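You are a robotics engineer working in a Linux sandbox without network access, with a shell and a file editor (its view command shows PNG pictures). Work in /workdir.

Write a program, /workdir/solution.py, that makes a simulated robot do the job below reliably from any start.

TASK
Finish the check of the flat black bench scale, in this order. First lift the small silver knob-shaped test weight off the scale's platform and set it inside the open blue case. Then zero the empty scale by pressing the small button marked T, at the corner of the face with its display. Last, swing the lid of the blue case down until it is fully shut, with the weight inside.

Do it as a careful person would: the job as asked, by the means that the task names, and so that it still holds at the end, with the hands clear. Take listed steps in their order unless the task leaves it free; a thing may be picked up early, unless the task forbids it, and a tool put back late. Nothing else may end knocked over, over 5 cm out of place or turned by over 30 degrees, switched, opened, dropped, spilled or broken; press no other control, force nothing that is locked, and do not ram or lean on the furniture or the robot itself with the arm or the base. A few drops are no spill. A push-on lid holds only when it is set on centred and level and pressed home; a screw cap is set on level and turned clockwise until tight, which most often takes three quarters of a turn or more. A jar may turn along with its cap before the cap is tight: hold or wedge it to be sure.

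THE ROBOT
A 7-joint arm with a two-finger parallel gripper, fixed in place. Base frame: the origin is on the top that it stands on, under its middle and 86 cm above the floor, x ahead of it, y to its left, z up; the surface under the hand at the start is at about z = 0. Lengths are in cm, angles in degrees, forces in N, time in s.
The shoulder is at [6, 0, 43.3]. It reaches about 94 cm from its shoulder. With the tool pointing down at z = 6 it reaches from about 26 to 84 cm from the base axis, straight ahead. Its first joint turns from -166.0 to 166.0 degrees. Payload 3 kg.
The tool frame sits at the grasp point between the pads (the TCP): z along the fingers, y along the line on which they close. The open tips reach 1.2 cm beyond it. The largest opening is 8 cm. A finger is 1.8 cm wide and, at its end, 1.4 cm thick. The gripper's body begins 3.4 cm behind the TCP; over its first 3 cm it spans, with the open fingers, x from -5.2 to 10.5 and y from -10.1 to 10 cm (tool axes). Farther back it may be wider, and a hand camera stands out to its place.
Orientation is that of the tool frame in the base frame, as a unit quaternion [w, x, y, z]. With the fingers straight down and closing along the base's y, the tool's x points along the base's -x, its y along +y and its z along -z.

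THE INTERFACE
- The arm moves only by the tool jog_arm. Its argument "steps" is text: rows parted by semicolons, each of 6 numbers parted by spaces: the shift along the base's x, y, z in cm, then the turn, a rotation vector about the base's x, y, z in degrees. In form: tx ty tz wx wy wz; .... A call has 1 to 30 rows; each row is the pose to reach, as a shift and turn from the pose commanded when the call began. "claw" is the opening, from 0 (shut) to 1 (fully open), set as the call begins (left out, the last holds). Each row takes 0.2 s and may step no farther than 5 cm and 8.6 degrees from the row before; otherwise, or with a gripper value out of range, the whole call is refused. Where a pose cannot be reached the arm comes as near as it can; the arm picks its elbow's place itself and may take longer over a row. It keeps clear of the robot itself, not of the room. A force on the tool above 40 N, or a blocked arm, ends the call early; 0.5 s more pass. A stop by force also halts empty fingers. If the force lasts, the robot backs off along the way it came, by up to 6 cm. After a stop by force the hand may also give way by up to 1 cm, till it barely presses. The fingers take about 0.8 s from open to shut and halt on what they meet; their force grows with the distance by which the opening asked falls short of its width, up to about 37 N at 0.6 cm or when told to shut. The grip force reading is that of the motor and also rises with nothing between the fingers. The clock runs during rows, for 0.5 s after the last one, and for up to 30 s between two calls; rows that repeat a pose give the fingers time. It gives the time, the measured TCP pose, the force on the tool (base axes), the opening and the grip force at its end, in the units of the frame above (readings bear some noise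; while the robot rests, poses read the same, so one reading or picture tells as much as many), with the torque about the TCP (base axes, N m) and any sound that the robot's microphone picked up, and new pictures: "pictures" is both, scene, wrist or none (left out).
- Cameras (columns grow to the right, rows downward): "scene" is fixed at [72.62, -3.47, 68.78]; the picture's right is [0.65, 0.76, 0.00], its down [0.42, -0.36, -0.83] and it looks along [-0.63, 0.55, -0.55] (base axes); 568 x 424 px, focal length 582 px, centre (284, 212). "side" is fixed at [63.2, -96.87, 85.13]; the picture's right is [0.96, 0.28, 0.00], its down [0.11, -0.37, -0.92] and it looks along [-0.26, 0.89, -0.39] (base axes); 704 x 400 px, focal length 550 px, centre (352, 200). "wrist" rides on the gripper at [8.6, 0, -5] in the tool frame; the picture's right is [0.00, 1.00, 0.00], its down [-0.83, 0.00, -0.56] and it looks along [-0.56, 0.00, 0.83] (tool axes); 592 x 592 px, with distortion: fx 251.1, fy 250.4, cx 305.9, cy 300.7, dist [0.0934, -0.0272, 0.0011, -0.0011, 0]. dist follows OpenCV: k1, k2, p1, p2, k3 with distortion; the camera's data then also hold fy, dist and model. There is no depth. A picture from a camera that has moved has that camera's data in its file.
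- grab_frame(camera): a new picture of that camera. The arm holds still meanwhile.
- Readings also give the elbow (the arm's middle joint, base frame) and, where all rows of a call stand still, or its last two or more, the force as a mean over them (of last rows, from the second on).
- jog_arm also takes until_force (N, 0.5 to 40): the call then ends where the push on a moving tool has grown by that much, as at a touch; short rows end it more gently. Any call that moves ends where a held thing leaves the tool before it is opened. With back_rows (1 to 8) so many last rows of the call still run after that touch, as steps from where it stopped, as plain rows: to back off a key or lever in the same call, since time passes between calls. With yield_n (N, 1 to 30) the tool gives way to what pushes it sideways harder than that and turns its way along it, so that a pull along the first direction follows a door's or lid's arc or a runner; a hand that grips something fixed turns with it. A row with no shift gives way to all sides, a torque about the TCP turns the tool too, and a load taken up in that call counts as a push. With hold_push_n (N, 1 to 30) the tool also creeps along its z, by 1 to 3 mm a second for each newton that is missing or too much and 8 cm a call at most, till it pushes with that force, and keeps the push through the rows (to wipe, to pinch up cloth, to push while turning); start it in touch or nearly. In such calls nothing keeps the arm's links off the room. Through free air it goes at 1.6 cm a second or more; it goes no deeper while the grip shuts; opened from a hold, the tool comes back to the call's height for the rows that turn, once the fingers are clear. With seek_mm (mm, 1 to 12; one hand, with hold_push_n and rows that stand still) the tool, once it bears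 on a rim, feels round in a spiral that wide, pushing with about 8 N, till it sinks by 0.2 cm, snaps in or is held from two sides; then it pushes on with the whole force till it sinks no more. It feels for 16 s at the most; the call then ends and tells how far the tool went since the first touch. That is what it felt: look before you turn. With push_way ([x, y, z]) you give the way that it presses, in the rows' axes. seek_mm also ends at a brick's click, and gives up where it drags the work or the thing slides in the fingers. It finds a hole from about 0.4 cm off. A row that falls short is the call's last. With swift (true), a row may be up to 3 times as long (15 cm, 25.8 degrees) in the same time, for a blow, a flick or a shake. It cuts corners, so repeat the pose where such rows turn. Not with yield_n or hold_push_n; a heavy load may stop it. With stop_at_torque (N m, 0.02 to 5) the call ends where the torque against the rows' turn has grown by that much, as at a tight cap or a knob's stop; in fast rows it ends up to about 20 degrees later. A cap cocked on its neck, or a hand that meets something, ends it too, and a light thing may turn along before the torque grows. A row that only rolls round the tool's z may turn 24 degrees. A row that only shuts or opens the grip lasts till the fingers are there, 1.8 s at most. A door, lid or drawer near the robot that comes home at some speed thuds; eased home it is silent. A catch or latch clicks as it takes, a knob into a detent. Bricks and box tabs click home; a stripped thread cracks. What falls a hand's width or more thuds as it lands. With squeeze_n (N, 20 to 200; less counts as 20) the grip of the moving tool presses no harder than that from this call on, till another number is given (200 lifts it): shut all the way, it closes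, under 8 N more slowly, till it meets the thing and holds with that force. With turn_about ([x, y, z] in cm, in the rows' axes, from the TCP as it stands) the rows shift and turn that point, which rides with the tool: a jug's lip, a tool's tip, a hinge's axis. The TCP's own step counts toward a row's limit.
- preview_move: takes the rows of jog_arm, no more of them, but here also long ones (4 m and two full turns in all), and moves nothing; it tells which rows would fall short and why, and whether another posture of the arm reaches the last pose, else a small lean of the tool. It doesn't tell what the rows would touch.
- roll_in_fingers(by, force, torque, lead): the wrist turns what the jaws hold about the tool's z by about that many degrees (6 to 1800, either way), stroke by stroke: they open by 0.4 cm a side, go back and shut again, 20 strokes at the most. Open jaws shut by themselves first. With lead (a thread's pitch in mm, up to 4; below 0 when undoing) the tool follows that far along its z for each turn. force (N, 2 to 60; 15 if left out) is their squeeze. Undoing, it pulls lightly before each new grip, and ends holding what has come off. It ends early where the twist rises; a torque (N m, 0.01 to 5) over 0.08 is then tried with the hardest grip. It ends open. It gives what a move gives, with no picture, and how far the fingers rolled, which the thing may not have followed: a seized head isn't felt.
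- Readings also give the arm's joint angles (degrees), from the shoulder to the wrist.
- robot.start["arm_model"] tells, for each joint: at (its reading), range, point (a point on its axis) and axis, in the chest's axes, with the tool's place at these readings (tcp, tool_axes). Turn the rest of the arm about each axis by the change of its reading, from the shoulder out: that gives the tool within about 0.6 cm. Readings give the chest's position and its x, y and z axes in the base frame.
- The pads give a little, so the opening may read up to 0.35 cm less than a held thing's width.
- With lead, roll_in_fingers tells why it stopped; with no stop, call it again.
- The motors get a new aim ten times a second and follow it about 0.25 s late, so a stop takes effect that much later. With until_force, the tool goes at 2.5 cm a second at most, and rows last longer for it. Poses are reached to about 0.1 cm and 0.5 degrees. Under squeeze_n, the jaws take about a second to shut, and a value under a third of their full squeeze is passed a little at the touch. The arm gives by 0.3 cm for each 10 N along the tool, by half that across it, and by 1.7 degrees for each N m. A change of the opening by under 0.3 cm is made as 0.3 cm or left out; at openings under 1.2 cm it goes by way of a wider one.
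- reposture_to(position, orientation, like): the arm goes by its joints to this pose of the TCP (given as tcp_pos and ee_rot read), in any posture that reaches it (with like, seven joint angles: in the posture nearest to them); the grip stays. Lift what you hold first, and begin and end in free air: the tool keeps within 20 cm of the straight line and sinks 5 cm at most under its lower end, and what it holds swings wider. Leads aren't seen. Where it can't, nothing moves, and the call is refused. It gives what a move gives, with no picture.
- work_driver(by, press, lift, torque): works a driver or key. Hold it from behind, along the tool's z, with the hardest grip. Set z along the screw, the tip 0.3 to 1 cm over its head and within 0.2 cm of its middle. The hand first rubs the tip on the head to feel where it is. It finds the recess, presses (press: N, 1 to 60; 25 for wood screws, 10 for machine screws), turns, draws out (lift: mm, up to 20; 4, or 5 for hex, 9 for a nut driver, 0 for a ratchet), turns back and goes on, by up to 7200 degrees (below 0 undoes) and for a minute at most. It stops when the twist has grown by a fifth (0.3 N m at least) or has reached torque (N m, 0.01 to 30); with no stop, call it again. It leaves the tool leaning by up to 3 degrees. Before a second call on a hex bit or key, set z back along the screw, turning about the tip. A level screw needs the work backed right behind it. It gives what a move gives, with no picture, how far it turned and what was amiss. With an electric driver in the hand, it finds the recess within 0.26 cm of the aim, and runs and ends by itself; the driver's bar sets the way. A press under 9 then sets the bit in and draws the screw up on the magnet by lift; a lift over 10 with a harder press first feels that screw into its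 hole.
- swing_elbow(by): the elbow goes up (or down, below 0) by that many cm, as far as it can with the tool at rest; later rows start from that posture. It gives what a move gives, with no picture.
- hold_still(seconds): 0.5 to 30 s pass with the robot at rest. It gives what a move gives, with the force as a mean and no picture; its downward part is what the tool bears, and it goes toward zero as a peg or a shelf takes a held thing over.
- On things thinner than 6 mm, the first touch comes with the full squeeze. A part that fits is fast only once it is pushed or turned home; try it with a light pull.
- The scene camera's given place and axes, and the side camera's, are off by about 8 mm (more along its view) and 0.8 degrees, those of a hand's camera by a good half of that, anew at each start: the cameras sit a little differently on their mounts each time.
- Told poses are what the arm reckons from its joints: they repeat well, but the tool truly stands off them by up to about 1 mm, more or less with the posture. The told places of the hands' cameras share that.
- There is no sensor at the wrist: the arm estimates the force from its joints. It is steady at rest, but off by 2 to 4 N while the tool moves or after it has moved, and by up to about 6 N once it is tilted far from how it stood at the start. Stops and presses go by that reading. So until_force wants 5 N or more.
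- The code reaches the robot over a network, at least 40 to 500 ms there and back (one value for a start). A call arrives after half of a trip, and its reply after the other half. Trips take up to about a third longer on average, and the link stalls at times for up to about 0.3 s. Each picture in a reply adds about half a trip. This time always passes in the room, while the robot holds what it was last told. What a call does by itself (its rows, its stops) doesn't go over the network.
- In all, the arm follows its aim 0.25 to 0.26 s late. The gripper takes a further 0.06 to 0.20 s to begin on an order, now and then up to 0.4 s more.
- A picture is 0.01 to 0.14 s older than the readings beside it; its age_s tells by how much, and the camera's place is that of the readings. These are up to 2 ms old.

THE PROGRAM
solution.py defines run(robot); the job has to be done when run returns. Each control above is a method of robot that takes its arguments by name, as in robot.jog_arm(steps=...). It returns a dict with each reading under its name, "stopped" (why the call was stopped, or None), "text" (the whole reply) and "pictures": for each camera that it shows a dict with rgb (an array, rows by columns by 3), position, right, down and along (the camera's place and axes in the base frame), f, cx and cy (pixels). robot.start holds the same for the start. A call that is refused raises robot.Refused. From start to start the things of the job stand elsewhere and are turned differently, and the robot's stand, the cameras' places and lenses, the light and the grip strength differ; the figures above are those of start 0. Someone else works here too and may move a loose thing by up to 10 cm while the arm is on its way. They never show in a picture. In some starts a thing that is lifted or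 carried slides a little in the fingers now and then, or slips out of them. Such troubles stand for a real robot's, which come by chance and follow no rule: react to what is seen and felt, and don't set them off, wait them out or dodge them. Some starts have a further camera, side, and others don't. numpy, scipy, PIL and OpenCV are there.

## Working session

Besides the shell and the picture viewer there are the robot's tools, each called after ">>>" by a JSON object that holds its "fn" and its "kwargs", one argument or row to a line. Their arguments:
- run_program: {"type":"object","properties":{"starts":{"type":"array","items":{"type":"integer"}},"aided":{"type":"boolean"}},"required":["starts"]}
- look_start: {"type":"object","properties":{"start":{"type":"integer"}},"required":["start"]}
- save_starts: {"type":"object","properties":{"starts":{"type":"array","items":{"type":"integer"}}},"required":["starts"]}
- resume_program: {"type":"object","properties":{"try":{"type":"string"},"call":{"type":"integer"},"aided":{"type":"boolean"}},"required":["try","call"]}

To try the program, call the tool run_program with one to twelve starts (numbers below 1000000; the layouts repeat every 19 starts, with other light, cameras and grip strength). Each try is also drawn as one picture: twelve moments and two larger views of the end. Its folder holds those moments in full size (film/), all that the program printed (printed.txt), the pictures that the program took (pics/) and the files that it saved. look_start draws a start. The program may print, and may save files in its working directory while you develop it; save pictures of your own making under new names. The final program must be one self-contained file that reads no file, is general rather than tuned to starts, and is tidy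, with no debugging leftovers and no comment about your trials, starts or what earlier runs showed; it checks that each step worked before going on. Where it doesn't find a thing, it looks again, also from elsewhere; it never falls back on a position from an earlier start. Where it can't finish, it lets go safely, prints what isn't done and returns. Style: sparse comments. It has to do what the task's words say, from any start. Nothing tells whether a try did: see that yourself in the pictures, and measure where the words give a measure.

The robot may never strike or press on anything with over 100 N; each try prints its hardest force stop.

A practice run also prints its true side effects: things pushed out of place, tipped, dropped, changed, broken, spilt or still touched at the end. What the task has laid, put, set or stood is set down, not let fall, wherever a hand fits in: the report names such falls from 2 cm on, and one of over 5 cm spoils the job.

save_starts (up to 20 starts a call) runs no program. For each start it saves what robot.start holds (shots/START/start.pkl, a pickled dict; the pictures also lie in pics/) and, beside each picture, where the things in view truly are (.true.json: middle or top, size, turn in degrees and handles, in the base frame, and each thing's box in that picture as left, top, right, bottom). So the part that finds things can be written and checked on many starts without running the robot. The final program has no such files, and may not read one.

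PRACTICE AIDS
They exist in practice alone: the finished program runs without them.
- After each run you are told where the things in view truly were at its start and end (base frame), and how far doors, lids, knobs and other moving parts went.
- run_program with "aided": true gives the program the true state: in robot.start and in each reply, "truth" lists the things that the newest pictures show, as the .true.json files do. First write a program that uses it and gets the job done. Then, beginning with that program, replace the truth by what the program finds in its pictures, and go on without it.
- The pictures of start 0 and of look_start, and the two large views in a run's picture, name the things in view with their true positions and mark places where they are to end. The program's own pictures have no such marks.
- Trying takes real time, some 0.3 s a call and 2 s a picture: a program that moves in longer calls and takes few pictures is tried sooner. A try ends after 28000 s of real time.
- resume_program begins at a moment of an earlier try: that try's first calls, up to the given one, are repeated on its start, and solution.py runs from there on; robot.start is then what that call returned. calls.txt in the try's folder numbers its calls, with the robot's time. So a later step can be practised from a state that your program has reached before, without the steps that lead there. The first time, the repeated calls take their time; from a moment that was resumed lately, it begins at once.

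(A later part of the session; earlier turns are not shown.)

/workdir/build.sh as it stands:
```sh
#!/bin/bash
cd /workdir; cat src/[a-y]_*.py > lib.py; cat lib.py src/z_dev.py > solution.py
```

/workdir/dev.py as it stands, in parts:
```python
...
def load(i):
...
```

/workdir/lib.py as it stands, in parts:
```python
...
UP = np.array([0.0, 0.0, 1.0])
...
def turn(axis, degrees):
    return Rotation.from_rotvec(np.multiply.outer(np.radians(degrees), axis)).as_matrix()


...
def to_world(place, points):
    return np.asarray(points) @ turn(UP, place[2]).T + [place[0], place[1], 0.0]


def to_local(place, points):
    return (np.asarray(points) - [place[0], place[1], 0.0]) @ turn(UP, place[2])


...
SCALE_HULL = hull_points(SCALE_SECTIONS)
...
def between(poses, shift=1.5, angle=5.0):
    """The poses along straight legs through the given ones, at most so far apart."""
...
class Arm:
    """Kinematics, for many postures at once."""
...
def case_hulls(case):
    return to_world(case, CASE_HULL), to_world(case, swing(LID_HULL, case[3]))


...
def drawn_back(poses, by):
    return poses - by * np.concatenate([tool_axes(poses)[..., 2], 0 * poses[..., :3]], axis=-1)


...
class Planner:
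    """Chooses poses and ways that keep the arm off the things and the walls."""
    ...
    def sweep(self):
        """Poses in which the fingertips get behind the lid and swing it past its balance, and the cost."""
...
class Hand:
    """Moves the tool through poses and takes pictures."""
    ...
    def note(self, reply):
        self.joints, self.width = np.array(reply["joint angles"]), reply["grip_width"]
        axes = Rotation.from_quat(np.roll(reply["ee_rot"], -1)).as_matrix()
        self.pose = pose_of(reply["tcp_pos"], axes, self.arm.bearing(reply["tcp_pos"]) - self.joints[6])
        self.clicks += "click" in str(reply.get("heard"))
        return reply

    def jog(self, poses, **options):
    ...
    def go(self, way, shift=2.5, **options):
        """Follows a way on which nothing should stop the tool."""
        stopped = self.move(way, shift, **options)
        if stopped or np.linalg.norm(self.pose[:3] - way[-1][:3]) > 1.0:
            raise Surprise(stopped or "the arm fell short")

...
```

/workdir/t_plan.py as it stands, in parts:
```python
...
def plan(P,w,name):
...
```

```bash
cd /workdir && cat src/d_find.py
```

```text
def level_grid(middle, half, step, z):
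    xs, ys = (np.arange(m - half, m + half + step / 2, step) for m in middle[:2])
    x, y = np.meshgrid(xs, ys)
    return np.stack([x, y, np.full_like(x, z)], axis=-1)


def case_hulls(case):
    return to_world(case, CASE_HULL), to_world(case, swing(LID_HULL, case[3]))


def smooth_mean(values, kernel):
    """The mean of the known values under a kernel, and the share that was known."""
    layers = np.dstack([np.nan_to_num(values), np.isfinite(values)]).astype(np.float32)
    total, share = cv2.split(cv2.filter2D(layers, -1, kernel.astype(np.float32) / kernel.sum(),
                                          borderType=cv2.BORDER_CONSTANT))
    return total / np.maximum(share, 0.01), share


def peaks(score, size, count):
    """The indices of the highest local maxima."""
    found = np.argwhere((score == ndimage.maximum_filter(score, size)) & (score > 0))
    return [tuple(at) for at in found[np.argsort(-score[tuple(found.T)])[:count]]]


def search_scale(views):
    """Rough places [x, y, yaw] of dark slabs of the scale's size on a lighter top."""
    step = 0.75
    grid = level_grid([20.0, 0.0], 85.0, step, SCALE_TOP)
    patch = level_grid([0.0, 0.0], 22 * step, step, 0.0)
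    levels = [np.log(view.read(np.where(view.blue, np.nan, view.grey) * without(view, [stand_hull()]), grid) + 10)
              for view in views]
    yaws, scores = np.arange(0.0, 180.0, 6.0), []
    for yaw in yaws:
        rim = box_distance(to_local([0.0, 0.0, yaw], patch)[..., :2], SCALE_HALF, 2.0)
        total, weight = 0.0, 0.5
        for level in levels:
            dark, on_face = smooth_mean(level, rim < -0.5)
            light, around = smooth_mean(level, (rim > 0.5) & (rim < 2.8))
            spread = np.sqrt(np.maximum(smooth_mean(level ** 2, rim < -0.5)[0] - dark ** 2, 0))
            total, weight = total + on_face * around * (light - dark - 0.5 * spread), weight + on_face * around
        scores.append(total / weight)
    best, yaw = np.max(scores, axis=0), yaws[np.argmax(scores, axis=0)]
    return [np.array([*grid[at][:2], yaw[at] - flip]) for at in peaks(best, 9, 3) for flip in (0.0, 180.0)
            if best[at] > max(0.15, 0.6 * best.max())]


def blue_overlap(views, case):
    """How well the case's silhouette covers the blue in the pictures, from 0 to 1."""
    hulls, both, either = case_hulls(case), 0.0, 1.0
    for view in views:
        drawn = np.zeros(view.blue.shape, np.uint8)[::2, ::2].copy()
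        for hull in hulls:
            pixels = view.project(hull)
            pixels = pixels[np.isfinite(pixels).all(axis=1)]
            if len(pixels) > 2:
                cv2.fillConvexPoly(drawn, cv2.convexHull(np.int32(pixels * 8)), 1, shift=4)
        drawn, blue = (drawn > 0) & (view.free[::2, ::2] > 0), view.blue[::2, ::2] & (view.free[::2, ::2] > 0)
        area = (np.linalg.norm(view.origin - hulls[0].mean(axis=0)) / view.focal[0]) ** 2 * 4
        both += area * np.count_nonzero(drawn & blue)
        either += area * np.count_nonzero(drawn | blue)
    return both / either


def search_case(views, angle):
    """Rough [x, y, yaw, lid angle] of the blue case."""
    grid = np.concatenate([level_grid([20.0, 0.0], 85.0, 2.0, z).reshape(-1, 3) for z in (2.0, 6.0, 10.0)])
    votes = np.array([view.read(view.blue.astype(np.float32), grid) for view in views])
    votes = np.nansum(votes > 0.5, axis=0) - np.nansum(votes < 0.5, axis=0)
    if votes.max() < 1:
        return None
    middle = np.median(grid[votes == votes.max()], axis=0)
    body = np.vstack(case_hulls([0.0, 0.0, 0.0, angle])).mean(axis=0)

    def polish(guess, size, rounds):
        simplex = guess + np.vstack([np.zeros(3), np.diag([size, size, 4 * size])])
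        result = minimize(lambda p: -blue_overlap(views, [*p, angle]), guess, method="Nelder-Mead",
                          options={"initial_simplex": simplex, "maxfev": rounds})
        return result.fun, result.x

    tries = [polish(np.array([*(middle - turn(UP, yaw) @ body)[:2], yaw]), 3.0, 30) for yaw in range(0, 360, 30)]
    tries = [polish(guess, 1.5, 60) for _, guess in sorted(tries, key=lambda t: t[0])[:3]]
    cost, guess = min(tries, key=lambda t: t[0])
    return np.array([*guess, angle]) if cost < -0.45 else None


def scale_outlines(view, scale, case):
    for part, hull, image, spacing in (("slab", SCALE_HULL, -view.grey, 1.0), ("display", DISPLAY_HULL, view.grey, 0.5)):
        points, ways = view.outline(to_world(scale, hull), spacing)
        keep = points[:, 2] > 1.0
        for other in case_hulls(case) if case is not None else ():
            keep &= ~view.covered(other, points)
        yield part, image, points[keep], ways[keep], 6.0


def case_outlines(view, case):
    base, lid = case_hulls(case)
    for part, hull, other in (("base", base, lid), ("lid", lid, base)):
        points, ways = view.outline(hull, 1.0)
        local = to_local(case, points)
        local = swing(local, -case[3]) if part == "lid" else local
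        keep = ~view.covered(other, points) & ~((np.abs(local[:, 0]) < 4) & (local[:, 1] < -5) & (local[:, 2] > 3))
        yield part, view.tint, points[keep], ways[keep], 4.0


def refine(views, scale, case, calibrate=()):
    """Fits the places, and the errors of the named cameras, to the edges in the pictures.

    Gives scale, case and, for each and for the display, the share of its visible outline that matches.
    """
    errors = {view.name: view.error for view in views if view.name in calibrate}
    spread = [[0.5] * 3 + [0.45] * 3 if name == "wrist" else [0.8, 0.8, 1.5] + [0.8] * 3 for name in errors]
    spread = np.concatenate([[10.0, 10.0, 40.0] * 2 + [2.0] if errors else [0.5, 0.5, 2.0] * 2 + [0.01]] + spread)
    x = np.concatenate([np.zeros(3) if scale is None else scale, np.zeros(4) if case is None else case, *errors.values()])
    prior = np.r_[x[:7], np.zeros(len(x) - 7)]

    def carry(part, x, points, back=False):
        place, angle = (x[:3], 0.0) if part in ("slab", "display") else (x[3:6], x[6] * (part == "lid"))
        return swing(to_local(place, points), -angle) if back else to_world(place, swing(points, angle))

    def misses(x):
        for i, error in enumerate(errors.values()):
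            error[:] = x[7 + 6 * i:13 + 6 * i]
        return [np.nan_to_num(((view.project(carry(part, x, points)) - found) * normals).sum(axis=1))
                for view, part, points, normals, found, _ in matches]

    for reach in (26, 20, 14, 10) * bool(errors) + (8, 8, 6, 4, 4, 2.5, 2.5):
        matches = []
        for view in views:
            outlines = [] if scale is None else list(scale_outlines(view, x[:3], None if case is None else x[3:7]))
            for part, image, points, ways, least in outlines + ([] if case is None else list(case_outlines(view, x[3:7]))):
                if len(points) and (part != "display" or reach <= 8):
                    slack = max(1.0, 0.14 * view.focal[0] / np.linalg.norm(points - view.origin, axis=1).mean())
                    normals, found, in_sight, good = view.edges(image, points, ways, reach * slack, least)
                    matches.append((view, part, carry(part, x, points[good], True), normals[good] / slack,
                                    found[good], in_sight.sum()))
        x = least_squares(lambda x: np.concatenate(misses(x) + [(x - prior) / spread]), x,
                          loss="cauchy", f_scale=reach / 3, x_scale=spread, max_nfev=8).x
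    tally = [(part, np.count_nonzero(np.abs(miss) < 1.5), in_sight) for miss, (_, part, *_, in_sight) in zip(misses(x), matches)]
    fit = {thing: sum(near for part, near, _ in tally if part in parts) / (8 + sum(seen for part, _, seen in tally if part in parts))
           for thing, parts in (("scale", ("slab", "display")), ("display", ("display",)), ("case", ("base", "lid")))}
    return None if scale is None else x[:3], None if case is None else x[3:7], fit


def follow_scale(views, scale, case):
    """The scale's place in new pictures, or None."""
    def rated(guess):
        place, _, fit = refine(views, guess, case)
        return fit["scale"], place

    options = [rated(scale)]
    if options[0][0] < 0.7:
        options += [rated(guess) for guess in search_scale(views) if abs(wrap(guess[2] - scale[2])) < 90]
    score, place = max(options, key=lambda option: option[0])
    debug('scale', place, [round(float(o[0]), 2) for o in options])
    return place if score > 0.6 else None


def follow_case(views, case, open_angle):
    """The case's place in new pictures, with its lid open or down, or None."""
    def rated(guess):
        _, place, fit = refine(views, None, guess)
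        return fit["case"] * blue_overlap(views, place), np.r_[place[:3], guess[3]]

    options = [rated(np.r_[case[:3], angle]) for angle in (open_angle, 0.0)]
    if max(score for score, _ in options) < 0.55:
        for angle in (open_angle, 0.0):
            guess = search_case(views, angle)
            if guess is not None:
                guess[2] = guess[2] if angle else case[2] + wrap(2 * (guess[2] - case[2])) / 2
                options.append(rated(guess))
    score, place = max(options, key=lambda option: option[0])
    debug('case', place, [round(float(o[0]), 2) for o in options])
    return place if score > 0.4 else None


def without(view, hulls, margin=4):
    """A picture that is 1 outside the bodies' silhouettes and NaN on them."""
    drawn = np.zeros(view.grey.shape, np.uint8)
    for hull in hulls:
        points, _ = view.outline(hull)
        pixels = view.project(points)
        pixels = pixels[np.isfinite(pixels).all(axis=1)]
        if len(pixels) > 2:
            cv2.fillConvexPoly(drawn, cv2.convexHull(np.int32(pixels)), 1)
    return np.where(ndimage.maximum_filter(drawn, 2 * margin + 1), np.nan, 1.0)


def stand_hull():
    return hull_points([(z, *STAND_HALF, 0.5) for z in (5.0, STAND_TOP)]) + [*STAND_MIDDLE, 0.0]


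def find_bench(views, things):
    """The bench's edges round the things, as (outward normal, offset, whether a wall may stand there)."""
    step, reach = 0.5, 60.0
    middles = np.array([hull.mean(axis=0) * [1, 1, 0] for hull in things])
    middle = (middles.min(axis=0) + middles.max(axis=0)) / 2
    grid = level_grid(middle, reach, step, -0.3)
    slopes = []
    for view in views:
        level = np.log(view.read(view.grey * without(view, [*things, stand_hull()]), grid) + 10)
        gy, gx = np.gradient(level, step)
        seen = np.isfinite(gx + gy)
        slopes.append(np.column_stack([grid[seen][:, :2] - middle[:2], gx[seen], gy[seen]]))
    x, y, gx, gy = np.vstack(slopes).T
    count = int(2 * reach / step)

    def side(angle):
        c, s = np.cos(np.radians(angle)), np.sin(np.radians(angle))
        out = x * c + y * s
        near = (np.abs(y * c - x * s) < 32) & (out > max(((middles - middle) @ [c, s, 0]).max() - 4.0, 4.0))
        fall = -(gx[near] * c + gy[near] * s) - np.abs(gy[near] * c - gx[near] * s)
        bins = np.minimum((out[near] / step + 0.5).astype(int), count)
        score = np.bincount(bins, np.clip(fall, 0, 0.1), count + 1) / (np.bincount(bins, None, count + 1) + 60)
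        score = ndimage.gaussian_filter1d(score, 0.8)
        score -= ndimage.median_filter(score, 21)
        first = np.flatnonzero((score >= 0.6 * score.max()) & (score == ndimage.maximum_filter1d(score, 5)))[0]
        return score.max(), first * step

    def best_of(angles):
        return max(angles, key=lambda a: sum(side(a + k)[0] for k in (0, 90, 180, 270)))

    angle = best_of(best_of(np.arange(0.0, 90.0, 2.0)) + np.arange(-1.5, 1.6, 0.5))
    edges = []
    for k in (0, 90, 180, 270):
        normal = turn(UP, angle + k)[:, 0]
        if normal @ middle > -0.7 * np.linalg.norm(middle):
            strength, offset = side(angle + k)
            offset = offset + middle @ normal if strength > 0.008 else (np.vstack(things) @ normal).max() + 5.0
            edges.append((normal, offset, all(view.origin @ normal < offset + 15 for view in views)))
    return edges


def weight_hulls(tilt, yaw):
    """The head and stem of the weight at rest on z = 0, with the head's middle over the origin."""
    ring = turn(UP, np.arange(0.0, 360.0, 15.0))[..., 0]
    axes = turn(UP, yaw) @ turn([0.0, 1.0, 0.0], tilt)
    hulls = [np.vstack([radius * ring + (z - 0.5) * UP for z, radius in part]) @ axes.T for part in WEIGHT_PARTS]
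    return [hull - min(h[:, 2].min() for h in hulls) * UP for hull in hulls]


def edge_field(view, scale, grid, step):
    """The brightness on a grid, without the scale's markings, and its edges as strength times e^(2i angle)."""
    plain = view.rgb[..., 0] * without(view, [to_world(scale, DISPLAY_HULL), to_world(scale, BUTTON_HULL)], 1)
    level = ndimage.gaussian_filter(np.log(view.read(plain, grid) + 15), 0.8, truncate=2.0)
    down, right = np.gradient(level, step)
    return level, (right + 1j * down) ** 2 * (1.0 / (right ** 2 + down ** 2 + 0.25 ** 2))


def colourless(view, grid, step):
    """1 on the grid, but 0 where all is blue or much red lies around."""
    radius = np.linalg.norm(level_grid([0.0, 0.0], 2.8, step, 0.0), axis=-1)
    blue, red = (smooth_mean(view.read(mask.astype(np.float32), grid), radius < size)[0]
                 for mask, size in ((view.blue, 1.2), (view.red, 2.8)))
    return np.minimum(3.0 * (1.0 - blue), 1.0) * (red < 0.3)


def ground(scale, case, points):
    """The height of whatever the weight would rest on at these points."""
    return np.maximum(SCALE_TOP * (outside_scale(scale, points) < 0.9), CASE_FLOOR * (outside_rim(case, points) < 0.0))


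def weight_outline(view, foot, posture, level):
    """The weight's silhouette cast on a level plane: complex offsets from the foot, and e^(2i angle) of the normals."""
    head, stem = (hull + foot for hull in weight_hulls(*posture))
    ends = []
    for hull, other in ((head, stem), (stem, head)):
        points, ways = view.outline(hull, 0.25)
        keep = ~view.covered(other, points, -0.001) | ((hull is stem) & (points[:, 2] > foot[2] + 2.4))
        ends.append(np.array([points, points + 0.05 * ways])[:, keep] - view.origin)
    ends = np.concatenate(ends, axis=1)
    spots, ahead = (ends * (level - view.origin[2]) / ends[..., 2:] + view.origin - foot) @ [1.0, 1j, 0.0]
    return spots, -np.exp(2j * np.angle(ahead - spots))


def fit_weight(views, scale, case, near):
    """The best match of the weight close to a point on the ground."""
    postures = [(0.0, 0.0)] + [(WEIGHT_LIES, yaw) for yaw in np.arange(0.0, 360.0, 20.0)]
    step, half, shifts = 0.1, 70, np.arange(-15, 16)
    grid, inner = level_grid(near, half * step, step, near[2] + 1.0), np.ix_(half + shifts, half + shifts)
    radius = np.linalg.norm(level_grid([0.0, 0.0], 2.8, step, 0.0), axis=-1)
    scores, count = np.zeros((len(postures), len(shifts), len(shifts))), 0.6
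    for view in views:
        ray = view.origin - grid[half, half]
        length = np.linalg.norm(ray)
        sight = grid[half, half] + np.outer(np.arange(2.0, min(30.0, length), 0.3), ray / length)
        if np.isnan(view.read(view.grey, grid[half, half])) or ray[2] < 0.45 * length or case_distance(case, sight).min() < 0:
            continue
        level, field = edge_field(view, scale, grid, step)
        (disc, on_disc), (ring, on_ring) = (smooth_mean(level, zone) for zone in (radius < 1.4, abs(radius - 2.4) < 0.4))
        shine = 0.25 * (np.clip(disc - ring, 0.0, 1.0) * on_disc * (on_ring > 0.3))[inner]
        trust, field = min(1.0, view.focal[0] / length / 8.0), np.nan_to_num(field)
        silver = colourless(view, grid, step)[inner]
        count += trust
        for score, posture in zip(scores, postures):
            spots, normals = weight_outline(view, near, posture, near[2] + 1.0)
            rows, columns = (np.clip(np.add.outer(np.rint(part / step).astype(int) + half, shifts), 0, 2 * half)
                             for part in (spots.imag, spots.real))
            match = (field[rows[:, :, None], columns[:, None]] * normals.conj()[:, None, None]).real.mean(axis=0)
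            score += trust * silver * (match + shine)
    scores *= ground(scale, case, grid[inner]) == near[2]
    i, row, column = np.unravel_index(scores.argmax(), scores.shape)
    return Weight(scores.max() / count, grid[inner][row, column] - UP, *postures[i])


def weight_spots(views, scale, case, near, reach):
    """Points on the ground, within reach of the given one, where something small and round shows."""
    step = 0.2
    grid = level_grid(near, reach + 2.0, step, 0.0)
    grid[..., 2] = ground(scale, case, grid)
    disc = np.linalg.norm(level_grid([0.0, 0.0], 1.8, step, 0.0), axis=-1) < 1.85
    roundness, count = 0.0, 0.5
    for view in views:
        field = edge_field(view, scale, grid + UP, step)[1]
        strength, seen = smooth_mean(np.abs(field), disc)
        straight = np.hypot(smooth_mean(field.real, disc)[0], smooth_mean(field.imag, disc)[0])
        roundness, count = roundness + seen * (strength - straight) * colourless(view, grid + UP, step), count + seen
    allowed = np.linalg.norm(grid[..., :2] - near[:2], axis=-1) < reach
    return [np.array([*grid[row, column, :2], z]) for row, column in peaks(roundness / count * allowed, 11, 8)
            for z in np.unique(grid[max(row - 5, 0):row + 6, max(column - 5, 0):column + 6, 2])]


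def find_weight(views, scale, case, near, reaches):
    """The weight, standing or lying, sought ever farther round a point; or None."""
    fits = [Weight(0.25, None, 0.0, 0.0)]
    for reach in reaches:
        fits += [fit_weight(views, scale, case, spot) for spot in weight_spots(views, scale, case, near, reach)]
        best = max(fits, key=lambda fit: fit.score)
        if best.score > 0.4:
            break
    debug('weight', *[(round(float(f[0]), 2), f[1].round(1).tolist(), f[2], float(f[3])) for g in [sorted(fits[1:], key=lambda f: -f[0])] for f in g[:1] + [f for f in g if np.linalg.norm(f[1] - g[0][1]) > 3][:2]])
    return None if best.foot is None else best
```

```bash
cd /workdir && cat src/e_plan.py src/z_dev.py; cat t_id2.py exp_sweep.py exp_drop.py rep.py
```

```text
def shortfall(value, wanted):
    return np.maximum(wanted - value, 0.0)


def raised(pose, by):
    return np.asarray(pose) + np.multiply.outer(by, [0.0, 0.0, 1.0, 0.0, 0.0, 0.0])


def at_height(pose, z):
    return raised(pose, z - np.asarray(pose)[..., 2])


def drawn_back(poses, by):
    return poses - by * np.concatenate([tool_axes(poses)[..., 2], 0 * poses[..., :3]], axis=-1)


def hand_at(poses, opening):
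    spheres = hand_spheres(opening)
    return place_spheres(poses[:, :3], tool_axes(poses), spheres), spheres[:, 3]


def span(poses):
    """The lengths of the steps between poses, with ten degrees of yaw counted as 1 cm."""
    return np.linalg.norm(np.diff(poses, axis=0) * [1, 1, 1, 0.1, 0, 0], axis=1)


def grip_height(weight):
    return HEAD_GRIP if weight.tilt else STEM_GRIP


class Planner:
    """Chooses poses and ways that keep the arm off the things and the walls."""

    def __init__(self, arm):
        self.arm = arm
        self.scale = self.case = None
        self.edges = []
        self.indoors = np.zeros((1, 3))

    def things(self):
        hulls = [] if self.scale is None else [to_world(self.scale, SCALE_HULL)]
        return hulls + ([] if self.case is None else list(case_hulls(self.case)))

    def distances(self, points, lid=None):
        z = points[..., 2]
        found = [z, prism_distance(box_distance(points[..., :2] - STAND_MIDDLE, STAND_HALF), z, 0.0, STAND_TOP),
                 np.linalg.norm(points[..., :2] - POST_MIDDLE, axis=-1) - POST_RADIUS]
        if self.scale is not None:
            found.append(prism_distance(outside_scale(self.scale, points), z, 0.0, SCALE_TOP))
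        if self.case is not None:
            found.append(case_distance([*self.case[:3], self.case[3] if lid is None else lid], points))
        return np.minimum.reduce(found)

    def wall_gap(self, centres, radii):
        """A wall stands beyond the bench's edge and beyond all points known to be indoors."""
        gap = np.full(len(centres), 50.0)
        for normal, offset, walled in self.edges:
            if walled:
                limit = max(offset + 1.0, (self.indoors @ normal).max())
                gap = np.minimum(gap, (limit - centres @ normal - radii).min(axis=1))
        return gap

    def risk(self, centres, radii, lid=None, touching=False):
        """0 where all is well clear, about HIT where something would be touched."""
        first = FINGERS if touching else 0
        gap = (self.distances(centres[:, first:], lid) - radii[first:]).min(axis=1)
        wall = self.wall_gap(centres, radii)
        return (2.0 * shortfall(gap, 2.2) ** 2 + 30.0 * shortfall(gap, 0.5)
                + 0.5 * shortfall(wall, 1.5) ** 2 + 4.0 * shortfall(wall, -1.0))

    def cost(self, poses, opening, lid=None, touching=False, seed=None):
        q, room = self.arm.solve(poses, seed)
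        return self.risk(*self.arm.spheres(q, opening), lid, touching) + 0.4 * shortfall(room, 6.0) ** 2 + 100.0 * (room < 1)

    def yaws(self, poses):
        """The poses with their yaws brought into the wrist's range."""
        poses = np.array(poses, float).reshape(-1, 6)
        middle = self.arm.bearing(poses) - self.arm.limits[6].mean()
        poses[:, 3] = middle + wrap(poses[:, 3] - middle)
        return poses

    def from_above(self, poses, opening, heights=(0.0, 3.0, 6.0, 10.0, 14.0)):
        """The cost of coming straight down to each pose, with the fingers free to touch at the end."""
        return np.max([self.cost(raised(poses, h), opening, touching=h < 4) for h in heights], axis=0)

    def reaches(self, point, leans):
        poses = self.yaws([[*point, yaw, *lean] for yaw in np.arange(0.0, 360.0, 15.0) for lean in leans])
        return poses, 0.012 * np.abs(poses[:, 3] - self.arm.bearing(poses)) + 0.08 * np.linalg.norm(poses[:, 4:], axis=1)

    def finger_cost(self, poses, grip):
        """What it costs if the open fingers have less room at their sides than under their tips."""
        centres, radii = hand_at(poses, OPENING)
        gap = (self.distances(centres[:, :FINGERS]) - radii[:FINGERS]).min(axis=1)
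        return 4.0 * shortfall(gap, grip - TIP) + 150.0 * shortfall(gap, 0.0)

    def set_down(self, grip, pitch):
        """The pose in which to set the weight down in the case, and its cost."""
        along, across, yaw = np.array(list(itertools.product((-5.5, -3, 0, 3, 5.5), (-2.6, -1.3, 0, 1.3, 2.6), range(0, 360, 12)))).T
        points = to_world(self.case, np.column_stack([along, across, np.full_like(yaw, CASE_FLOOR + grip)]))
        poses = self.yaws(np.column_stack([points, self.case[2] + 90 + yaw, 0 * yaw, np.full_like(yaw, pitch)]))
        cost = (along / 6) ** 2 + (across / 2.5) ** 2 + 0.08 * abs(pitch) + self.finger_cost(poses, grip)
        some = np.argsort(cost + self.risk(*hand_at(poses, OPENING), touching=True))[:150]
        cost = cost[some] + self.from_above(poses[some], OPENING)
        return poses[some[cost.argmin()]], cost.min()

    def pick(self, weight):
        """The pose in which to take the weight, leaning as will suit the case, and its cost."""
        grip = grip_height(weight)
        places = {pitch: self.set_down(grip, pitch) for pitch in (0.0, -8.0, 8.0, 15.0)}
        poses, cost = self.reaches(weight.foot + grip * UP, [(0.0, pitch) for pitch in places])
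        if weight.tilt:
            cost += (wrap(2 * (poses[:, 3] - weight.yaw)) / 20) ** 2
        cost += self.from_above(poses, OPENING) + self.finger_cost(poses, grip)
        cost += [places[pose[5]][1] + 0.01 * abs(pose[3] - places[pose[5]][0][3]) for pose in poses]
        debug('pick', poses[cost.argmin()], 'place', places[poses[cost.argmin()][5]], cost.min())
        return poses[cost.argmin()], cost.min()

    def press(self, point):
        """A pose in which the lowest part of the shut fingertips meets the point, and its cost."""
        poses, cost = self.reaches(point, [(0, 0), (0, 8), (0, -8), (0, 16), (0, -16), (0, 24), (0, -24)])
        lowest = np.column_stack([-0.6 * np.sign(poses[:, 5]), 0 * cost, TIP + 0 * cost])
        poses[:, :3] -= (tool_axes(poses) @ lowest[..., None])[..., 0]
        cost += self.from_above(poses, 0.0)
        debug('press', poses[cost.argmin()], cost.min())
        return poses[cost.argmin()], cost.min()

    def lid_edge(self, along, angle):
        """The axis of the rounded edge between the lid's top and its front."""
        local = np.multiply.outer(along, [1.0, 0.0, 0.0]) + [0.0, LID_ROUNDING - 6.7, HINGE[2] + 3.0 - LID_ROUNDING]
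        return to_world(self.case, swing(local, angle))

    def behind_edge(self, along, angle, turns):
        """Poses, turned as given, with the shut fingertips just behind the lid's edge."""
        poses = np.column_stack([self.lid_edge(along, angle), turns])
        axes, hinge = tool_axes(poses), turn(UP, self.case[2])[:, 0]
        inward = axes[..., 2] - np.outer(axes[..., 2] @ hinge, hinge)
        inward /= np.linalg.norm(inward, axis=1, keepdims=True)
        behind = np.cross(hinge, inward)
        spheres = hand_spheres(0.0)[:8]
        tips = place_spheres(0 * inward, axes, spheres)
        front = ((tips @ behind[..., None])[..., 0] - spheres[:, 3]).min(axis=1)
        depth = (tips[:, :4].mean(axis=1) * inward).sum(axis=1)
        poses[:, :3] += behind * (LID_ROUNDING + HOOK_GAP - front)[:, None] + inward * (HOOK_DEPTH - depth)[:, None]
        return poses

    def sweep(self):
        """Poses in which the fingertips get behind the lid and swing it past its balance, and the cost."""
        leans = [(0, 0)] + list(itertools.product((12, 24, 34, 42), (-50, -25, 0, 25, 50)))
        along, yaw, lean, way = np.array([(along, yaw, *lean) for along in (-7.5, -5.5, -3, 0, 3, 5.5, 7.5)
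                                          for yaw in range(0, 360, 15) for lean in leans]).T
        skew = np.radians(way - yaw)
        turns = np.column_stack([self.case[2] + 90 + yaw, lean * np.sin(skew), -lean * np.cos(skew)])
        poses = self.yaws(self.behind_edge(along, self.case[3], turns))
        hand = hand_at(poses, 0.0)
        cost = 0.04 * lean + (lean / 30) ** 4 + 0.01 * np.abs(way) + (along / 7) ** 2
        cost += 8.0 * shortfall(self.wall_gap(*hand), 0.3)
        some = np.argsort(cost + self.risk(*hand, touching=True))[:400]
        angles = np.linspace(self.case[3], LID_TIPPED, 10)
        stages = np.array([self.behind_edge(along[some], angle, poses[some, 3:] * [1, share, share])
                           for angle, share in zip(angles, np.linspace(1, 0, 10))])
        risks = [self.cost(stages[i], 0.0, lid=angles[i], touching=True) for i in (0, 3, 6, 9)]
        cost = cost[some] + np.max(risks + [self.cost(drawn_back(stages[0], 5.0), 0.0)], axis=0)
        debug('hook', [v[some[cost.argmin()]] for v in (along, yaw, lean, way)], stages[0, cost.argmin()], cost.min())
        return stages[:, cost.argmin()], cost.min()

    def slide(self, weight_at):
        """Poses in which a finger inside the case draws it forward, if that makes needed room behind the lid."""
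        ahead = copy.copy(self)
        forward = turn(UP, self.case[2]) @ [0.0, -1.0, 0.0]
        ahead.case = self.case + [*(SLIDE * forward[:2]), 0.0, 0.0]
        base = case_hulls(ahead.case)[0]
        fits = outside_scale(self.scale, base).min() > 1.0
        fits &= all(base.mean(axis=0) @ normal < offset - 5.0 for normal, offset, _ in self.edges)
        if not fits or self.sweep()[1] < ahead.sweep()[1] + 4.0:
            return None
        along, yaw, play = np.array([(along, *way) for along in (0.0, -3.0, 3.0)
                                     for way in ((90, 1.5), (-90, 1.5), (0, 1.0), (180, 1.0))]).T
        inside = to_world(self.case, np.outer(along, [1.0, 0.0, 0.0]) + [0.0, -4.0, 3.8])
        poses = self.yaws(np.column_stack([inside, self.case[2] + yaw, 0 * yaw, 0 * yaw]))
        ends = poses + np.outer(SLIDE + play, [*forward, 0.0, 0.0, 0.0])
        cost = np.maximum(self.from_above(poses, 0.0), self.cost(ends, 0.0, touching=True)) + np.abs(along)
        cost += 30.0 * shortfall(np.linalg.norm(inside[:, :2] - weight_at[:2], axis=1), 2.9)
        debug('slide', cost)
        return (poses[cost.argmin()], ends[cost.argmin()], ahead.case) if cost.min() < HIT else None

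    def home(self, z=SURVEY_HEIGHT):
        """A pose over the things that are known, on the robot's side of the case."""
        places = [place[:2] for place in (self.scale, self.case) if place is not None]
        middle = np.mean(places, axis=0)
        if self.scale is None:
            middle -= 14.0 * middle / np.linalg.norm(middle)
        elif self.case is not None:
            middle = 0.6 * self.scale[:2] + 0.4 * self.case[:2]
        return np.array([*middle, z, self.arm.bearing(middle), 0.0, 0.0])

    def way_cost(self, way, opening):
        poses = between(way, 2.5, 10.0)
        cost = self.cost(poses, opening)
        return cost.max() + cost.mean() + 0.012 * span(poses).sum()

    def route(self, start, goal, opening):
        """A way for a hand in free air: straight, or up and over, or by the middle of the bench."""
        ways = [[start, goal]]
        for z in (16.0, CLEAR_HEIGHT, SURVEY_HEIGHT + 2):
            up, over = at_height(start, max(start[2], z)), at_height(goal, max(goal[2], z))
            ways += [[start, up, over, goal]]
            for pose in (up, over):
                ways += [[start, up, np.r_[self.home(max(z, pose[2]))[:3], pose[3:]], over, goal]]
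            ways += [[start, up, np.r_[self.home(z)[:3], start[3], 0, 0], np.r_[self.home(z)[:3], goal[3], 0, 0], over, goal]]
        costs = [self.way_cost(way, opening) for way in ways]
        debug('route', np.argmin(costs), min(costs))
        return ways[np.argmin(costs)]

    def carried(self, poses, grip):
        """The poses at the height at which the weight just clears the scale, or near it the case's rim."""
        under = np.interp(np.abs(outside_rim(self.case, poses[..., :3])), [3.0, 5.0], [CASE_RIM, SCALE_TOP])
        return at_height(poses, under + CARRY_CLEARANCE + grip)

    def carry_route(self, start, goal, grip):
        """A low way round the lid, unless going over it is much safer."""
        spheres = np.vstack([hand_spheres(1.5), [0.0, 0.0, grip - 1.0, 1.0]])

        def toll(poses):
            poses = self.carried(poses, grip)
            cost = 1.0 + self.risk(place_spheres(poses[:, :3], tool_axes(poses), spheres), spheres[:, 3])
            cost += 5.0 * (np.abs(self.arm.bearing(poses) - poses[:, 3] - self.arm.limits[6].mean()) > 158)
            return cost + sum(0.5 * shortfall(offset - poses[:, :3] @ normal, 7.0) for normal, offset, _ in self.edges)

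        def price(way):
            poses = between(way, 1.0, 5.0)
            return toll(poses[1:]) @ span(poses)

        ends = np.array([start, goal])[:, [0, 1, 3]]
        steps, margin = np.array([2.0, 2.0, 15.0]), np.array([22.0, 22.0, 95.0])
        ticks = [np.arange(*span) for span in zip(ends.min(axis=0) - margin, ends.max(axis=0) + margin, steps)]
        nodes = np.stack(np.meshgrid(*ticks, indexing="ij"), axis=-1)
        index = np.arange(nodes.size // 3).reshape(nodes.shape[:3])
        poses = np.tile(start, (index.size, 1))
        poses[:, [0, 1, 3]] = nodes.reshape(-1, 3)
        tolls, links = toll(poses), []
        for move in itertools.product((-1, 0, 1), repeat=3):
            if move > (0, 0, 0):
                a, b = (index[tuple(slice(max(s * m, 0), n + min(s * m, 0)) for m, n in zip(move, index.shape))].ravel()
                        for s in (1, -1))
                links.append(((tolls[a] + tolls[b]) * np.linalg.norm(move * steps * [1, 1, 0.1]), a, b))
        lengths, a, b = (np.concatenate(column) for column in zip(*links))
        first, node = (np.linalg.norm((nodes.reshape(-1, 3) - end) / steps, axis=1).argmin() for end in ends)
        _, previous = dijkstra(sparse.coo_matrix((lengths, (a, b)), (index.size,) * 2), directed=False, indices=first,
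                               return_predecessors=True)
        chain = [goal]
        while node != first:
            node = previous[node]
            chain.insert(0, poses[node])
        chain[:1] = [start] if len(chain) > 1 else [start, goal]
        low, i = [start], 0
        while i < len(chain) - 1:
            i = next(j for j in range(len(chain) - 1, i, -1)
                     if j == i + 1 or price([chain[i], chain[j]]) < 1.03 * price(chain[i:j + 1]))
            low.append(chain[i])
        low = self.carried(between(low, 1.0, 5.0), grip)
        high = self.route(*(at_height(pose, CASE_RIM + CARRY_CLEARANCE + grip) for pose in (start, goal)), 1.5)
        debug('carry', len(low), self.way_cost(low, 1.5), self.way_cost(high, 1.5))
        return low if self.way_cost(low, 1.5) < self.way_cost(high, 1.5) + 8.0 else high

    def joint_route(self, start, goal):
        """Postures from start to goal along which the tool stays near its straight line and clear of the room."""
        count = int(np.abs(goal - start)[:6].max() / 18.0)
        line = np.linspace(start, goal, count + 2)
        if count < 2:
            return line[-1:]
        ends = self.arm.forward(line[[0, -1]])[0][6][0]

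        def strain(inner):
            q = np.vstack([start, inner.reshape(-1, 7), goal])
            position, axes = self.arm.forward(q)[0][6]
            centres, radii = self.arm.spheres(q, 8.0)
            return np.concatenate([np.diff(q, axis=0).ravel() / 10, np.diff(position, axis=0).ravel() / 2,
                                   (position - np.linspace(*ends, len(q))).ravel() / 6, 4 * (axes[..., 2] + UP).ravel(),
                                   np.sqrt(self.risk(centres, radii + 3.0))])

        low, high = (np.tile(bound, count) for bound in (self.arm.limits + [4.0, -4.0]).T)
        inner = least_squares(strain, np.clip(line[1:-1].ravel(), low + 0.1, high - 0.1), bounds=(low, high), max_nfev=40).x
        return np.vstack([inner.reshape(-1, 7), goal])



import pickle, time, traceback
np.set_printoptions(precision=2, suppress=True, linewidth=200)
_log, _lines, _run = [], [], run


def debug(*a):
    _lines.append(' '.join(f'{x:.2f}' if isinstance(x, float) else str({k: np.round(v, 2).tolist() for k, v in x.items()}) if isinstance(x, dict) else str(x) for x in a))


class _Spy:
    def __init__(self, robot):
        self._r, self.start, self.Refused, self._T = robot, robot.start, robot.Refused, {}
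        _log.append(('start', {}, robot.start))
        self._truth(robot.start)

    def _truth(self, r):
        for t in r.get('truth') or []:
            if t['name'] == 'lunch box' and 'top' not in t:
                continue
            p = t.get('pivot') or t.get('centre') or t.get('top')
            key = (p, t.get('now'), t.get('tilt'), t.get('yaw'))
            if self._T.get(t['name']) != key and 'button' not in t['name']:
                debug('      TRUE', t['name'], key)
            self._T[t['name']] = key

    def __getattr__(self, name):
        def call(**kw):
            r = getattr(self._r, name)(**kw)
            _log.append((name, kw, r))
            known = ('text', 't', 'tcp_pos', 'ee_rot', 'ft_force', 'torque', 'grip_width', 'gripper_force', 'joint angles', 'elbow', 'chest position', 'chest axes', 'truth', 'pictures', 'stopped', 'mean force', 'taken')
            debug(f'  #{len(_log)-1}', name, r.get('t'), kw.get('steps', '').count(';') + 1, *[f'{k}={v}' for k, v in kw.items() if k in ('claw', 'until_force', 'pictures')], r.get('tcp_pos'), r.get('grip_width'), 'F', r.get('ft_force'),
                  np.round(r.get('joint angles', [])).astype(int), (r['stopped'] or '')[:90], *[f'{k}: {r[k]}' for k in r if k not in known and 'joints allow' not in k])
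            self._truth(r)
            return r
        return call


def run(robot):
    t = time.process_time()
    try:
        _run(_Spy(robot))
    except Exception:
        debug(traceback.format_exc())
        print('CRASH', traceback.format_exc()[-600:])
    debug('cpu', time.process_time() - t)
    open('debug.txt', 'w').write('\n'.join(_lines) + '\n')
    pickle.dump(_log, open('log.pkl', 'wb'))
from t_id import *
rng=np.random.default_rng(int(sys.argv[1]))
for d in sys.argv[2:]:
    (V,E),(V0,E0),T=survey_views(d); o=[]
    for k in (0,1,1):
        extra={n:k*rng.normal(size=6)*([.3,.3,.3,.3,.3,.3] if n=='wrist' else [.8,.8,1.3,.8,.8,.8]) for n in E}
        for v in V:
            E[v.name][:]=extra[v.name]; v.told_origin,v.told_axes=v.origin,v.axes; E[v.name][:]=0
        C=L.search_scale(V[-5:]); case=L.search_case(V[-5:],105.); res=[]
        for s in C or [None]:
            for e in E.values(): e[:]=0
            res.append(L.refine(V,s,case,E))
        res.sort(key=lambda r:-r[2]['scale']-r[2]['display'])
        o+=[*err(*res[0][:2],T),*['%.2f/%.2f'%(r[2]['scale'],r[2]['display']) for r in res[:2]],'%.2f'%res[0][2]['case'],'||']
    print(d[5:],*o,flush=True)


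def run(robot):
    import pickle
    np.set_printoptions(precision=2, suppress=True, linewidth=200)
    log = pickle.load(open('/workdir/runs/008_start47/log.pkl', 'rb'))
    hand = Hand.__new__(Hand); hand.robot, hand.arm, hand.clicks = robot, Arm(log[0][2]), 0
    hand.note(robot.start); plan = Planner(hand.arm)
    plan.scale, plan.case = np.array([15.26, 40.35, 45.05]), np.array([41.9, 46.11, 320.15, 104.84])
    R = turn(UP, 45.0); c = np.array([15.4, 40.2, 0])
    plan.edges = [(R[:, 0], R[:, 0] @ c + 35.2, True), (R[:, 1], R[:, 1] @ c + 25.1, True)]
    plan.indoors = np.vstack([to_world(plan.scale, SCALE_HULL), *case_hulls([43.69, 48.28, 320.1, 104.84])])
    stages, cost = plan.sweep()
    hand.go([drawn_back(stages[0], 5.0)]); hand.go([stages[0]], 0.4, until_force=7.0)
    for pose in between(stages, 0.8, 7.0)[1:14]:
        r = hand.jog(pose[None]); T = {t['name']: t for t in r['truth']}; lid = T['lunch box lid']
        print(to_local(plan.case, hand.pose[:3]), hand.pose[3:], 'hinge', to_local(plan.case, lid['pivot']), lid['now'], r['ft_force'])


def _run(robot):
    job = Job(robot); hand, plan = job.hand, job.plan
    views = job.survey(); foot = job.find_weight(views)
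    k = int(abs(robot.start['tcp_pos'][0]) * 100) % 5
    pick, place, cost = plan.pick_and_set(foot + GRIP_HEIGHT * UP, GRIP_HEIGHT)
    job.travel(raised(pick, 6.0), PICK_OPENING); hand.go([pick], 0.5); hand.grip(0.0, squeeze_n=25)
    height = CASE_RIM + CARRY_CLEARANCE + GRIP_HEIGHT
    hand.go([at_height(pick, height)], 1.0)
    way = between(plan.carry_route(hand.pose, at_height(place, height)), 0.3, 3)
    ds = box_distance(to_local(plan.scale, way[:, :3])[:, :2], SCALE_HALF, 2.0); dc = box_distance(to_local(plan.case, way[:, :3])[:, :2], [10.5, 6.9], 2.3)
    i = [np.argmax(np.minimum(ds, dc)), np.argmax(ds > 0.3), np.argmax(dc < 0.5), np.argmax(dc < -0.8), np.argmax(ds > -0.6)][k]
    debug('MODE', k)
    hand.go(list(way[:i + 1:4]) + [way[i]], 1.5)
    hand.grip(6.0)
    spot = hand.pose.copy()
    hand.go([at_height(spot, 14.0)]); hand.look()
    for yaw in (60, 0, -60):
        home = plan.home(); home[3] += yaw
        job.travel(home, 8.0); hand.look(side=yaw == 0)
"""Compact per-run summary from debug.txt"""
import sys, re, numpy as np
for d in sys.argv[1:]:
    L=open(d+'/debug.txt').read().splitlines(); print('==',d)
    out=[]; cs=[]; ss=[]; ws=[]
    for l in L:
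        if l.startswith('identify'): out.append('id '+re.findall(r"\{'scale[^}]*\}",l)[0].replace("'scale': ",'').replace("'case': ",''))
        elif l.startswith('case'): cs.append(max(eval(l[l.rindex('['):])))
        elif l.startswith('scale'): ss.append(max(eval(l[l.rindex('['):])))
        elif l.startswith('weight'): ws.append('/'.join(re.findall(r'\((-?0\.\d+),',l)[:2]))
        elif re.match(r'(width|set down|pressed|slide|cpu|Trace|SURPRISE|HOOK)',l): out.append(l.strip()[:140 if l[0] in 'SH' else 24])
        elif l.startswith('  #') and ('stopped' in l and 'until_force=6' not in l or 'reach' in l or 'leant' in l or 'thud' in l): out.append('\n   !!'+l[:330]+'\n')
    t=[l.split()[2] for l in L if l.startswith('  #') and 'jog' in l][-1:]
    print(' | '.join(out),'t',*t); print('   case',min(cs,default=0),'scale',min(ss,default=0),'weight',*ws)
    for nm in ('cabinet knob','lunch box \\(','tint scale','electrical'):
        z=[re.findall(r'\[(.*?)\], \S+ (\w+)',l)[0] for l in L if re.search('TRUE '+nm,l)]
        if len(z)>1 and nm[0]!='c': print('  ',nm[:9],'moved',*[np.linalg.norm(np.array(eval(k[0]))-eval(z[0][0])).round(1) for k in z[1:]])
        elif z and nm[0]=='c': print('   knob',' '.join(f"{k[0].replace(', ','/')}t{k[1]}" for k in z))
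```

```bash
cd /workdir && sed -n '/slide/,$p' runs/008_start47/debug.txt | cut -c1-230 | head -70; cat runs/008_start47/calls.txt | sed -n 45,62p | cut -c1-200
```

```text
slide [0.   0.09 0.2  0.2  3.   3.09 3.2  3.2  3.   3.09 3.2  3.2 ]
route 0 0.06
  #41 jog_arm 93.90 4 claw=0.0 [41.25, 45.28, 8.84] 0.00 F [1.7, -0.2, 1.0] [ 49  40   2 118  -4  22   5] 
  #42 jog_arm 95.00 2 pictures=both [41.22, 45.28, 8.81] 0.00 F [1.2, -0.8, 0.0] [ 49  40   3 118  -4  22   5] 
  #43 grab_frame None 1 None None F None [] 
case [ 43.69  48.28 320.1  104.84] [0.78, 0.31]
scale [15.27 40.37 44.99] [0.94]
  #44 jog_arm 99.60 13 until_force=8.0 [41.09, 45.21, 3.81] 0.00 F [0.2, -2.7, -0.9] [ 50  48   2 115  -5  18   5] 
  #45 jog_arm 102.50 11 until_force=10.0 [38.49, 41.91, 3.84] 0.00 F [0.1, -3.0, -1.0] [ 50  44   2 123  -5  12   6] 
      TRUE cabinet knob ([41.9, 46.2, 1.8], None, 0, -66.0)
      TRUE lunch box ([41.9, 46.2, 0.4], None, None, -40.0)
      TRUE lunch box lid ([46.4, 51.7, 4.5], 105.0, None, None)
  #46 jog_arm 105.00 9 [39.09, 42.78, 9.76] 0.00 F [2.0, -1.5, -1.4] [ 49  36   3 126  -5  19   5] 
  #47 jog_arm 106.20 2 pictures=both [39.11, 42.79, 9.76] 0.00 F [1.9, -1.6, -1.4] [ 49  36   3 126  -5  19   5] 
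  #48 grab_frame None 1 None None F None [] 
case [ 41.91  46.12 319.97 104.84] [0.79, 0.31]
scale [15.27 40.37 44.96] [0.94]
hook [np.float64(-3.0), np.float64(0.0), np.float64(34.0), np.float64(0.0)] [ 48.85  59.04  17.81  49.97   0.   -34.  ] 4.12
route 5 0.39
  #49 jog_arm 111.30 14 claw=0.0 [47.08, 56.91, 21.99] 0.00 F [1.4, -3.1, 0.7] [ 58  37  -6 114 -10  -4  16] 
  #50 jog_arm 112.40 2 pictures=both [47.06, 56.89, 21.99] 0.00 F [2.1, -3.3, -0.1] [ 58  37  -6 114 -10  -4  16] 
  #51 grab_frame None 1 None None F None [] 
case [ 41.9   46.11 320.15 104.84] [0.81, 0.11]
scale [15.26 40.35 45.05] [0.95]
hook [np.float64(-3.0), np.float64(0.0), np.float64(34.0), np.float64(0.0)] [ 48.79  59.06  17.81  50.15   0.   -34.  ] 4.10
route 0 0.00
  #52 jog_arm 114.80 1 claw=0.0 [47.06, 56.88, 21.99] 0.00 F [1.7, -2.9, 0.0] [ 58  37  -6 114 -11  -4  15] 
  #53 jog_arm 118.20 13 until_force=7.0 [48.76, 59.13, 17.77] 0.00 F [1.5, -3.0, 0.2] [ 58  46  -5 105 -10  -5  15] 
  #54 jog_arm 122.50 18 [41.77, 50.7, 15.75] 0.00 F [1.7, -1.7, -0.6] [ 49  36   6 111  -6  34   9]  heard: click
      TRUE cabinet knob ([40.9, 44.3, 1.8], None, 0, -64.0)
      TRUE lunch box ([40.9, 44.3, 0.4], None, None, -38.0)
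      TRUE lunch box lid ([45.2, 49.9, 4.5], -0.0, None, None)
  #55 jog_arm 123.70 2 [41.75, 50.65, 19.74] 0.00 F [0.2, -1.7, -0.2] [ 49  31   6 112  -5  37   8] 
  #56 jog_arm 124.80 2 pictures=both [41.75, 50.65, 19.72] 0.00 F [0.1, -1.9, -0.2] [ 49  31   6 112  -5  37   8] 
  #57 grab_frame None 1 None None F None [] 
case [ 41.01  44.16 322.31   0.  ] [0.13, 0.71]
scale [15.27 40.35 45.06] [0.95]
press [38.87 41.39  8.7  45.    0.    0.  ] 0.08
route 0 0.14
  #58 jog_arm 128.00 5 claw=0.0 [38.89, 41.34, 12.69] 0.00 F [0.1, -2.7, 0.9] [ 48  30   3 130  -4  20   9] 
  #59 jog_arm 129.20 2 pictures=both [38.88, 41.37, 12.72] 0.00 F [0.1, -2.6, 0.6] [ 48  30   3 130  -4  20   9] 
  #60 grab_frame None 1 None None F None [] 
case [ 41.06  44.17 322.22   0.  ] [0.21, 0.71]
scale [15.28 40.38 45.06] [0.94]
press [38.92 41.41  8.7  45.    0.    0.  ] 0.08
route 0 0.01
  #61 jog_arm 131.50 1 claw=0.0 [38.92, 41.38, 11.69] 0.00 F [0.9, -2.4, -0.7] [ 49  32   2 129  -5  19  10] 
  #62 jog_arm 133.20 5 until_force=8.0 [38.97, 41.48, 9.71] 0.00 F [0.0, -2.9, -0.7] [ 49  35   2 128  -5  18  10] 
  #63 jog_arm 135.50 8 until_force=6.0 [38.93, 41.39, 8.67] 0.00 F [-0.8, -0.6, -0.5] [ 48  36   3 127  -5  17  10] stopped in row 8: the force on the tool changed by as much as was asked; the commanded pos stopped in row 8: the f
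  #64 jog_arm 137.10 4 [38.9, 41.47, 13.72] 0.00 F [0.5, -2.7, -2.4] [ 48  29   4 130  -4  22  10] 
pressed -0.03 0
route 0 0.23
  #65 jog_arm 139.60 8 claw=1.0 [25.56, 41.82, 27.02] 7.96 F [-0.2, -1.7, -1.7] [ 51   1  14 144  -1  34   0] 
  #66 jog_arm 140.80 2 pictures=both [25.56, 41.85, 27.0] 7.96 F [0.0, -1.2, -1.8] [ 51   1  14 144  -1  34   0] 
  #67 grab_frame None 1 None None F None [] 
case [ 40.98  44.18 322.09   0.  ] [0.18, 0.86]
scale [15.28 40.35 44.86] [0.95]
cpu 30.85
45 102.5 s jog_arm
46 105.0 s jog_arm
47 106.2 s jog_arm
48 106.7 s grab_frame
49 111.3 s jog_arm
50 112.4 s jog_arm
51 112.9 s grab_frame
52 114.8 s jog_arm
53 118.2 s jog_arm
54 122.5 s jog_arm
55 123.7 s jog_arm
56 124.8 s jog_arm
57 125.3 s grab_frame
58 128.0 s jog_arm
59 129.2 s jog_arm
60 129.7 s grab_frame
61 131.5 s jog_arm
62 133.2 s jog_arm
```

```bash
cd /workdir && cat > exp_sweep.py <<'EOF'


def run(robot):
    import pickle
    np.set_printoptions(precision=2, suppress=True, linewidth=200)
    log = pickle.load(open('/workdir/runs/008_start47/log.pkl', 'rb'))
    hand = Hand.__new__(Hand); hand.robot, hand.arm, hand.clicks = robot, Arm(log[0][2]), 0
    hand.note(robot.start); plan = Planner(hand.arm)
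    plan.scale, plan.case = np.array([15.26, 40.35, 45.05]), np.array([41.9, 46.11, 320.15, 104.84])
    R = turn(UP, 45.0); c = np.array([15.4, 40.2, 0])
    plan.edges = [(R[:, 0], R[:, 0] @ c + 35.2, True), (R[:, 1], R[:, 1] @ c + 25.1, True)]
    plan.indoors = np.vstack([to_world(plan.scale, SCALE_HULL), *case_hulls([43.69, 48.28, 320.1, 104.84])])
    stages, cost = plan.sweep()
    hand.go([drawn_back(stages[0], 5.0)]); hand.go([stages[0]], 0.4, until_force=7.0)
    poses = between(stages, STEP, 7.0)[1:]
    for part in np.array_split(poses, (len(poses) + 21) // 22):
        r = hand.jog(part); T = {t['name']: t for t in r['truth']}; lid = T['lunch box lid']
        print(to_local(plan.case, hand.pose[:3]), hand.pose[3:], 'hinge', to_local(plan.case, lid['pivot']), lid['now'], r['ft_force'], r.get('heard'))
STEP = 0.3
EOF
./build.sh; cat lib.py exp_sweep.py > solution.py
```

```text
(no output)
```

>>> {"fn": "resume_program", "kwargs": {
  "try": "008_start47",
  "call": 52,
  "aided": true
}}

```text
start 47: the program ran to its end; ended at 130 s after 4 calls; force stops 0; side effects: none; picture: runs/010_start47/film.png
truly, at the start (base frame, cm): cabinet knob middle [8.6, 37.3, 3.2], turned -66.0 degrees; lunch box top [43.7, 48.4, 0.4], turned -40.0 degrees; tint scale tare button middle [25.4, 38.0, 1.9], slid to -0.0 (shut 0.0, open 0.2); lunch box lid middle [50.8, 57.0, 11.0], turned to 105.0 degrees (shut 0.0, open 105.0); electrical tape roll middle [28.3, 28.3, 1.0], turned -135.0 degrees
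truly, at the end (base frame, cm): cabinet knob middle [41.8, 46.0, 1.8], turned -66.0 degrees; lunch box top [41.8, 46.0, 0.4], turned -39.0 degrees; tint scale tare button middle [25.4, 38.0, 1.9], slid to -0.0 (shut 0.0, open 0.2); lunch box lid middle [41.6, 45.8, 6.7], turned to -0.0 degrees (shut 0.0, open 105.0); lunch box middle [41.8, 46.0, 2.2], turned -39.0 degrees; electrical tape roll middle [28.3, 28.3, 1.0], turned -135.0 degrees; tint scale middle [15.4, 40.2, 0.9], turned 45.0 degrees
truly, parts that move: tint scale tare button slides from 0 (shut) to 2 (open) mm: -0 at the start, -0 to -0 on the way, -0 at the end; lunch box lid turns from 0 (shut) to 105 (open) degrees: 105 at the start, -0 to 105 on the way, -0 at the end
[-3.02  8.83 18.18] [ 50.28   0.24 -17.04] hinge [-0.08  6.96  4.5 ] 81.4 [0.7, -0.7, -1.0] None
[-2.98  3.44 15.71] [50.05 -0.05  0.1 ] hinge [-0.08  6.96  4.5 ] -0.0 [-0.3, -2.9, -0.3] click
```

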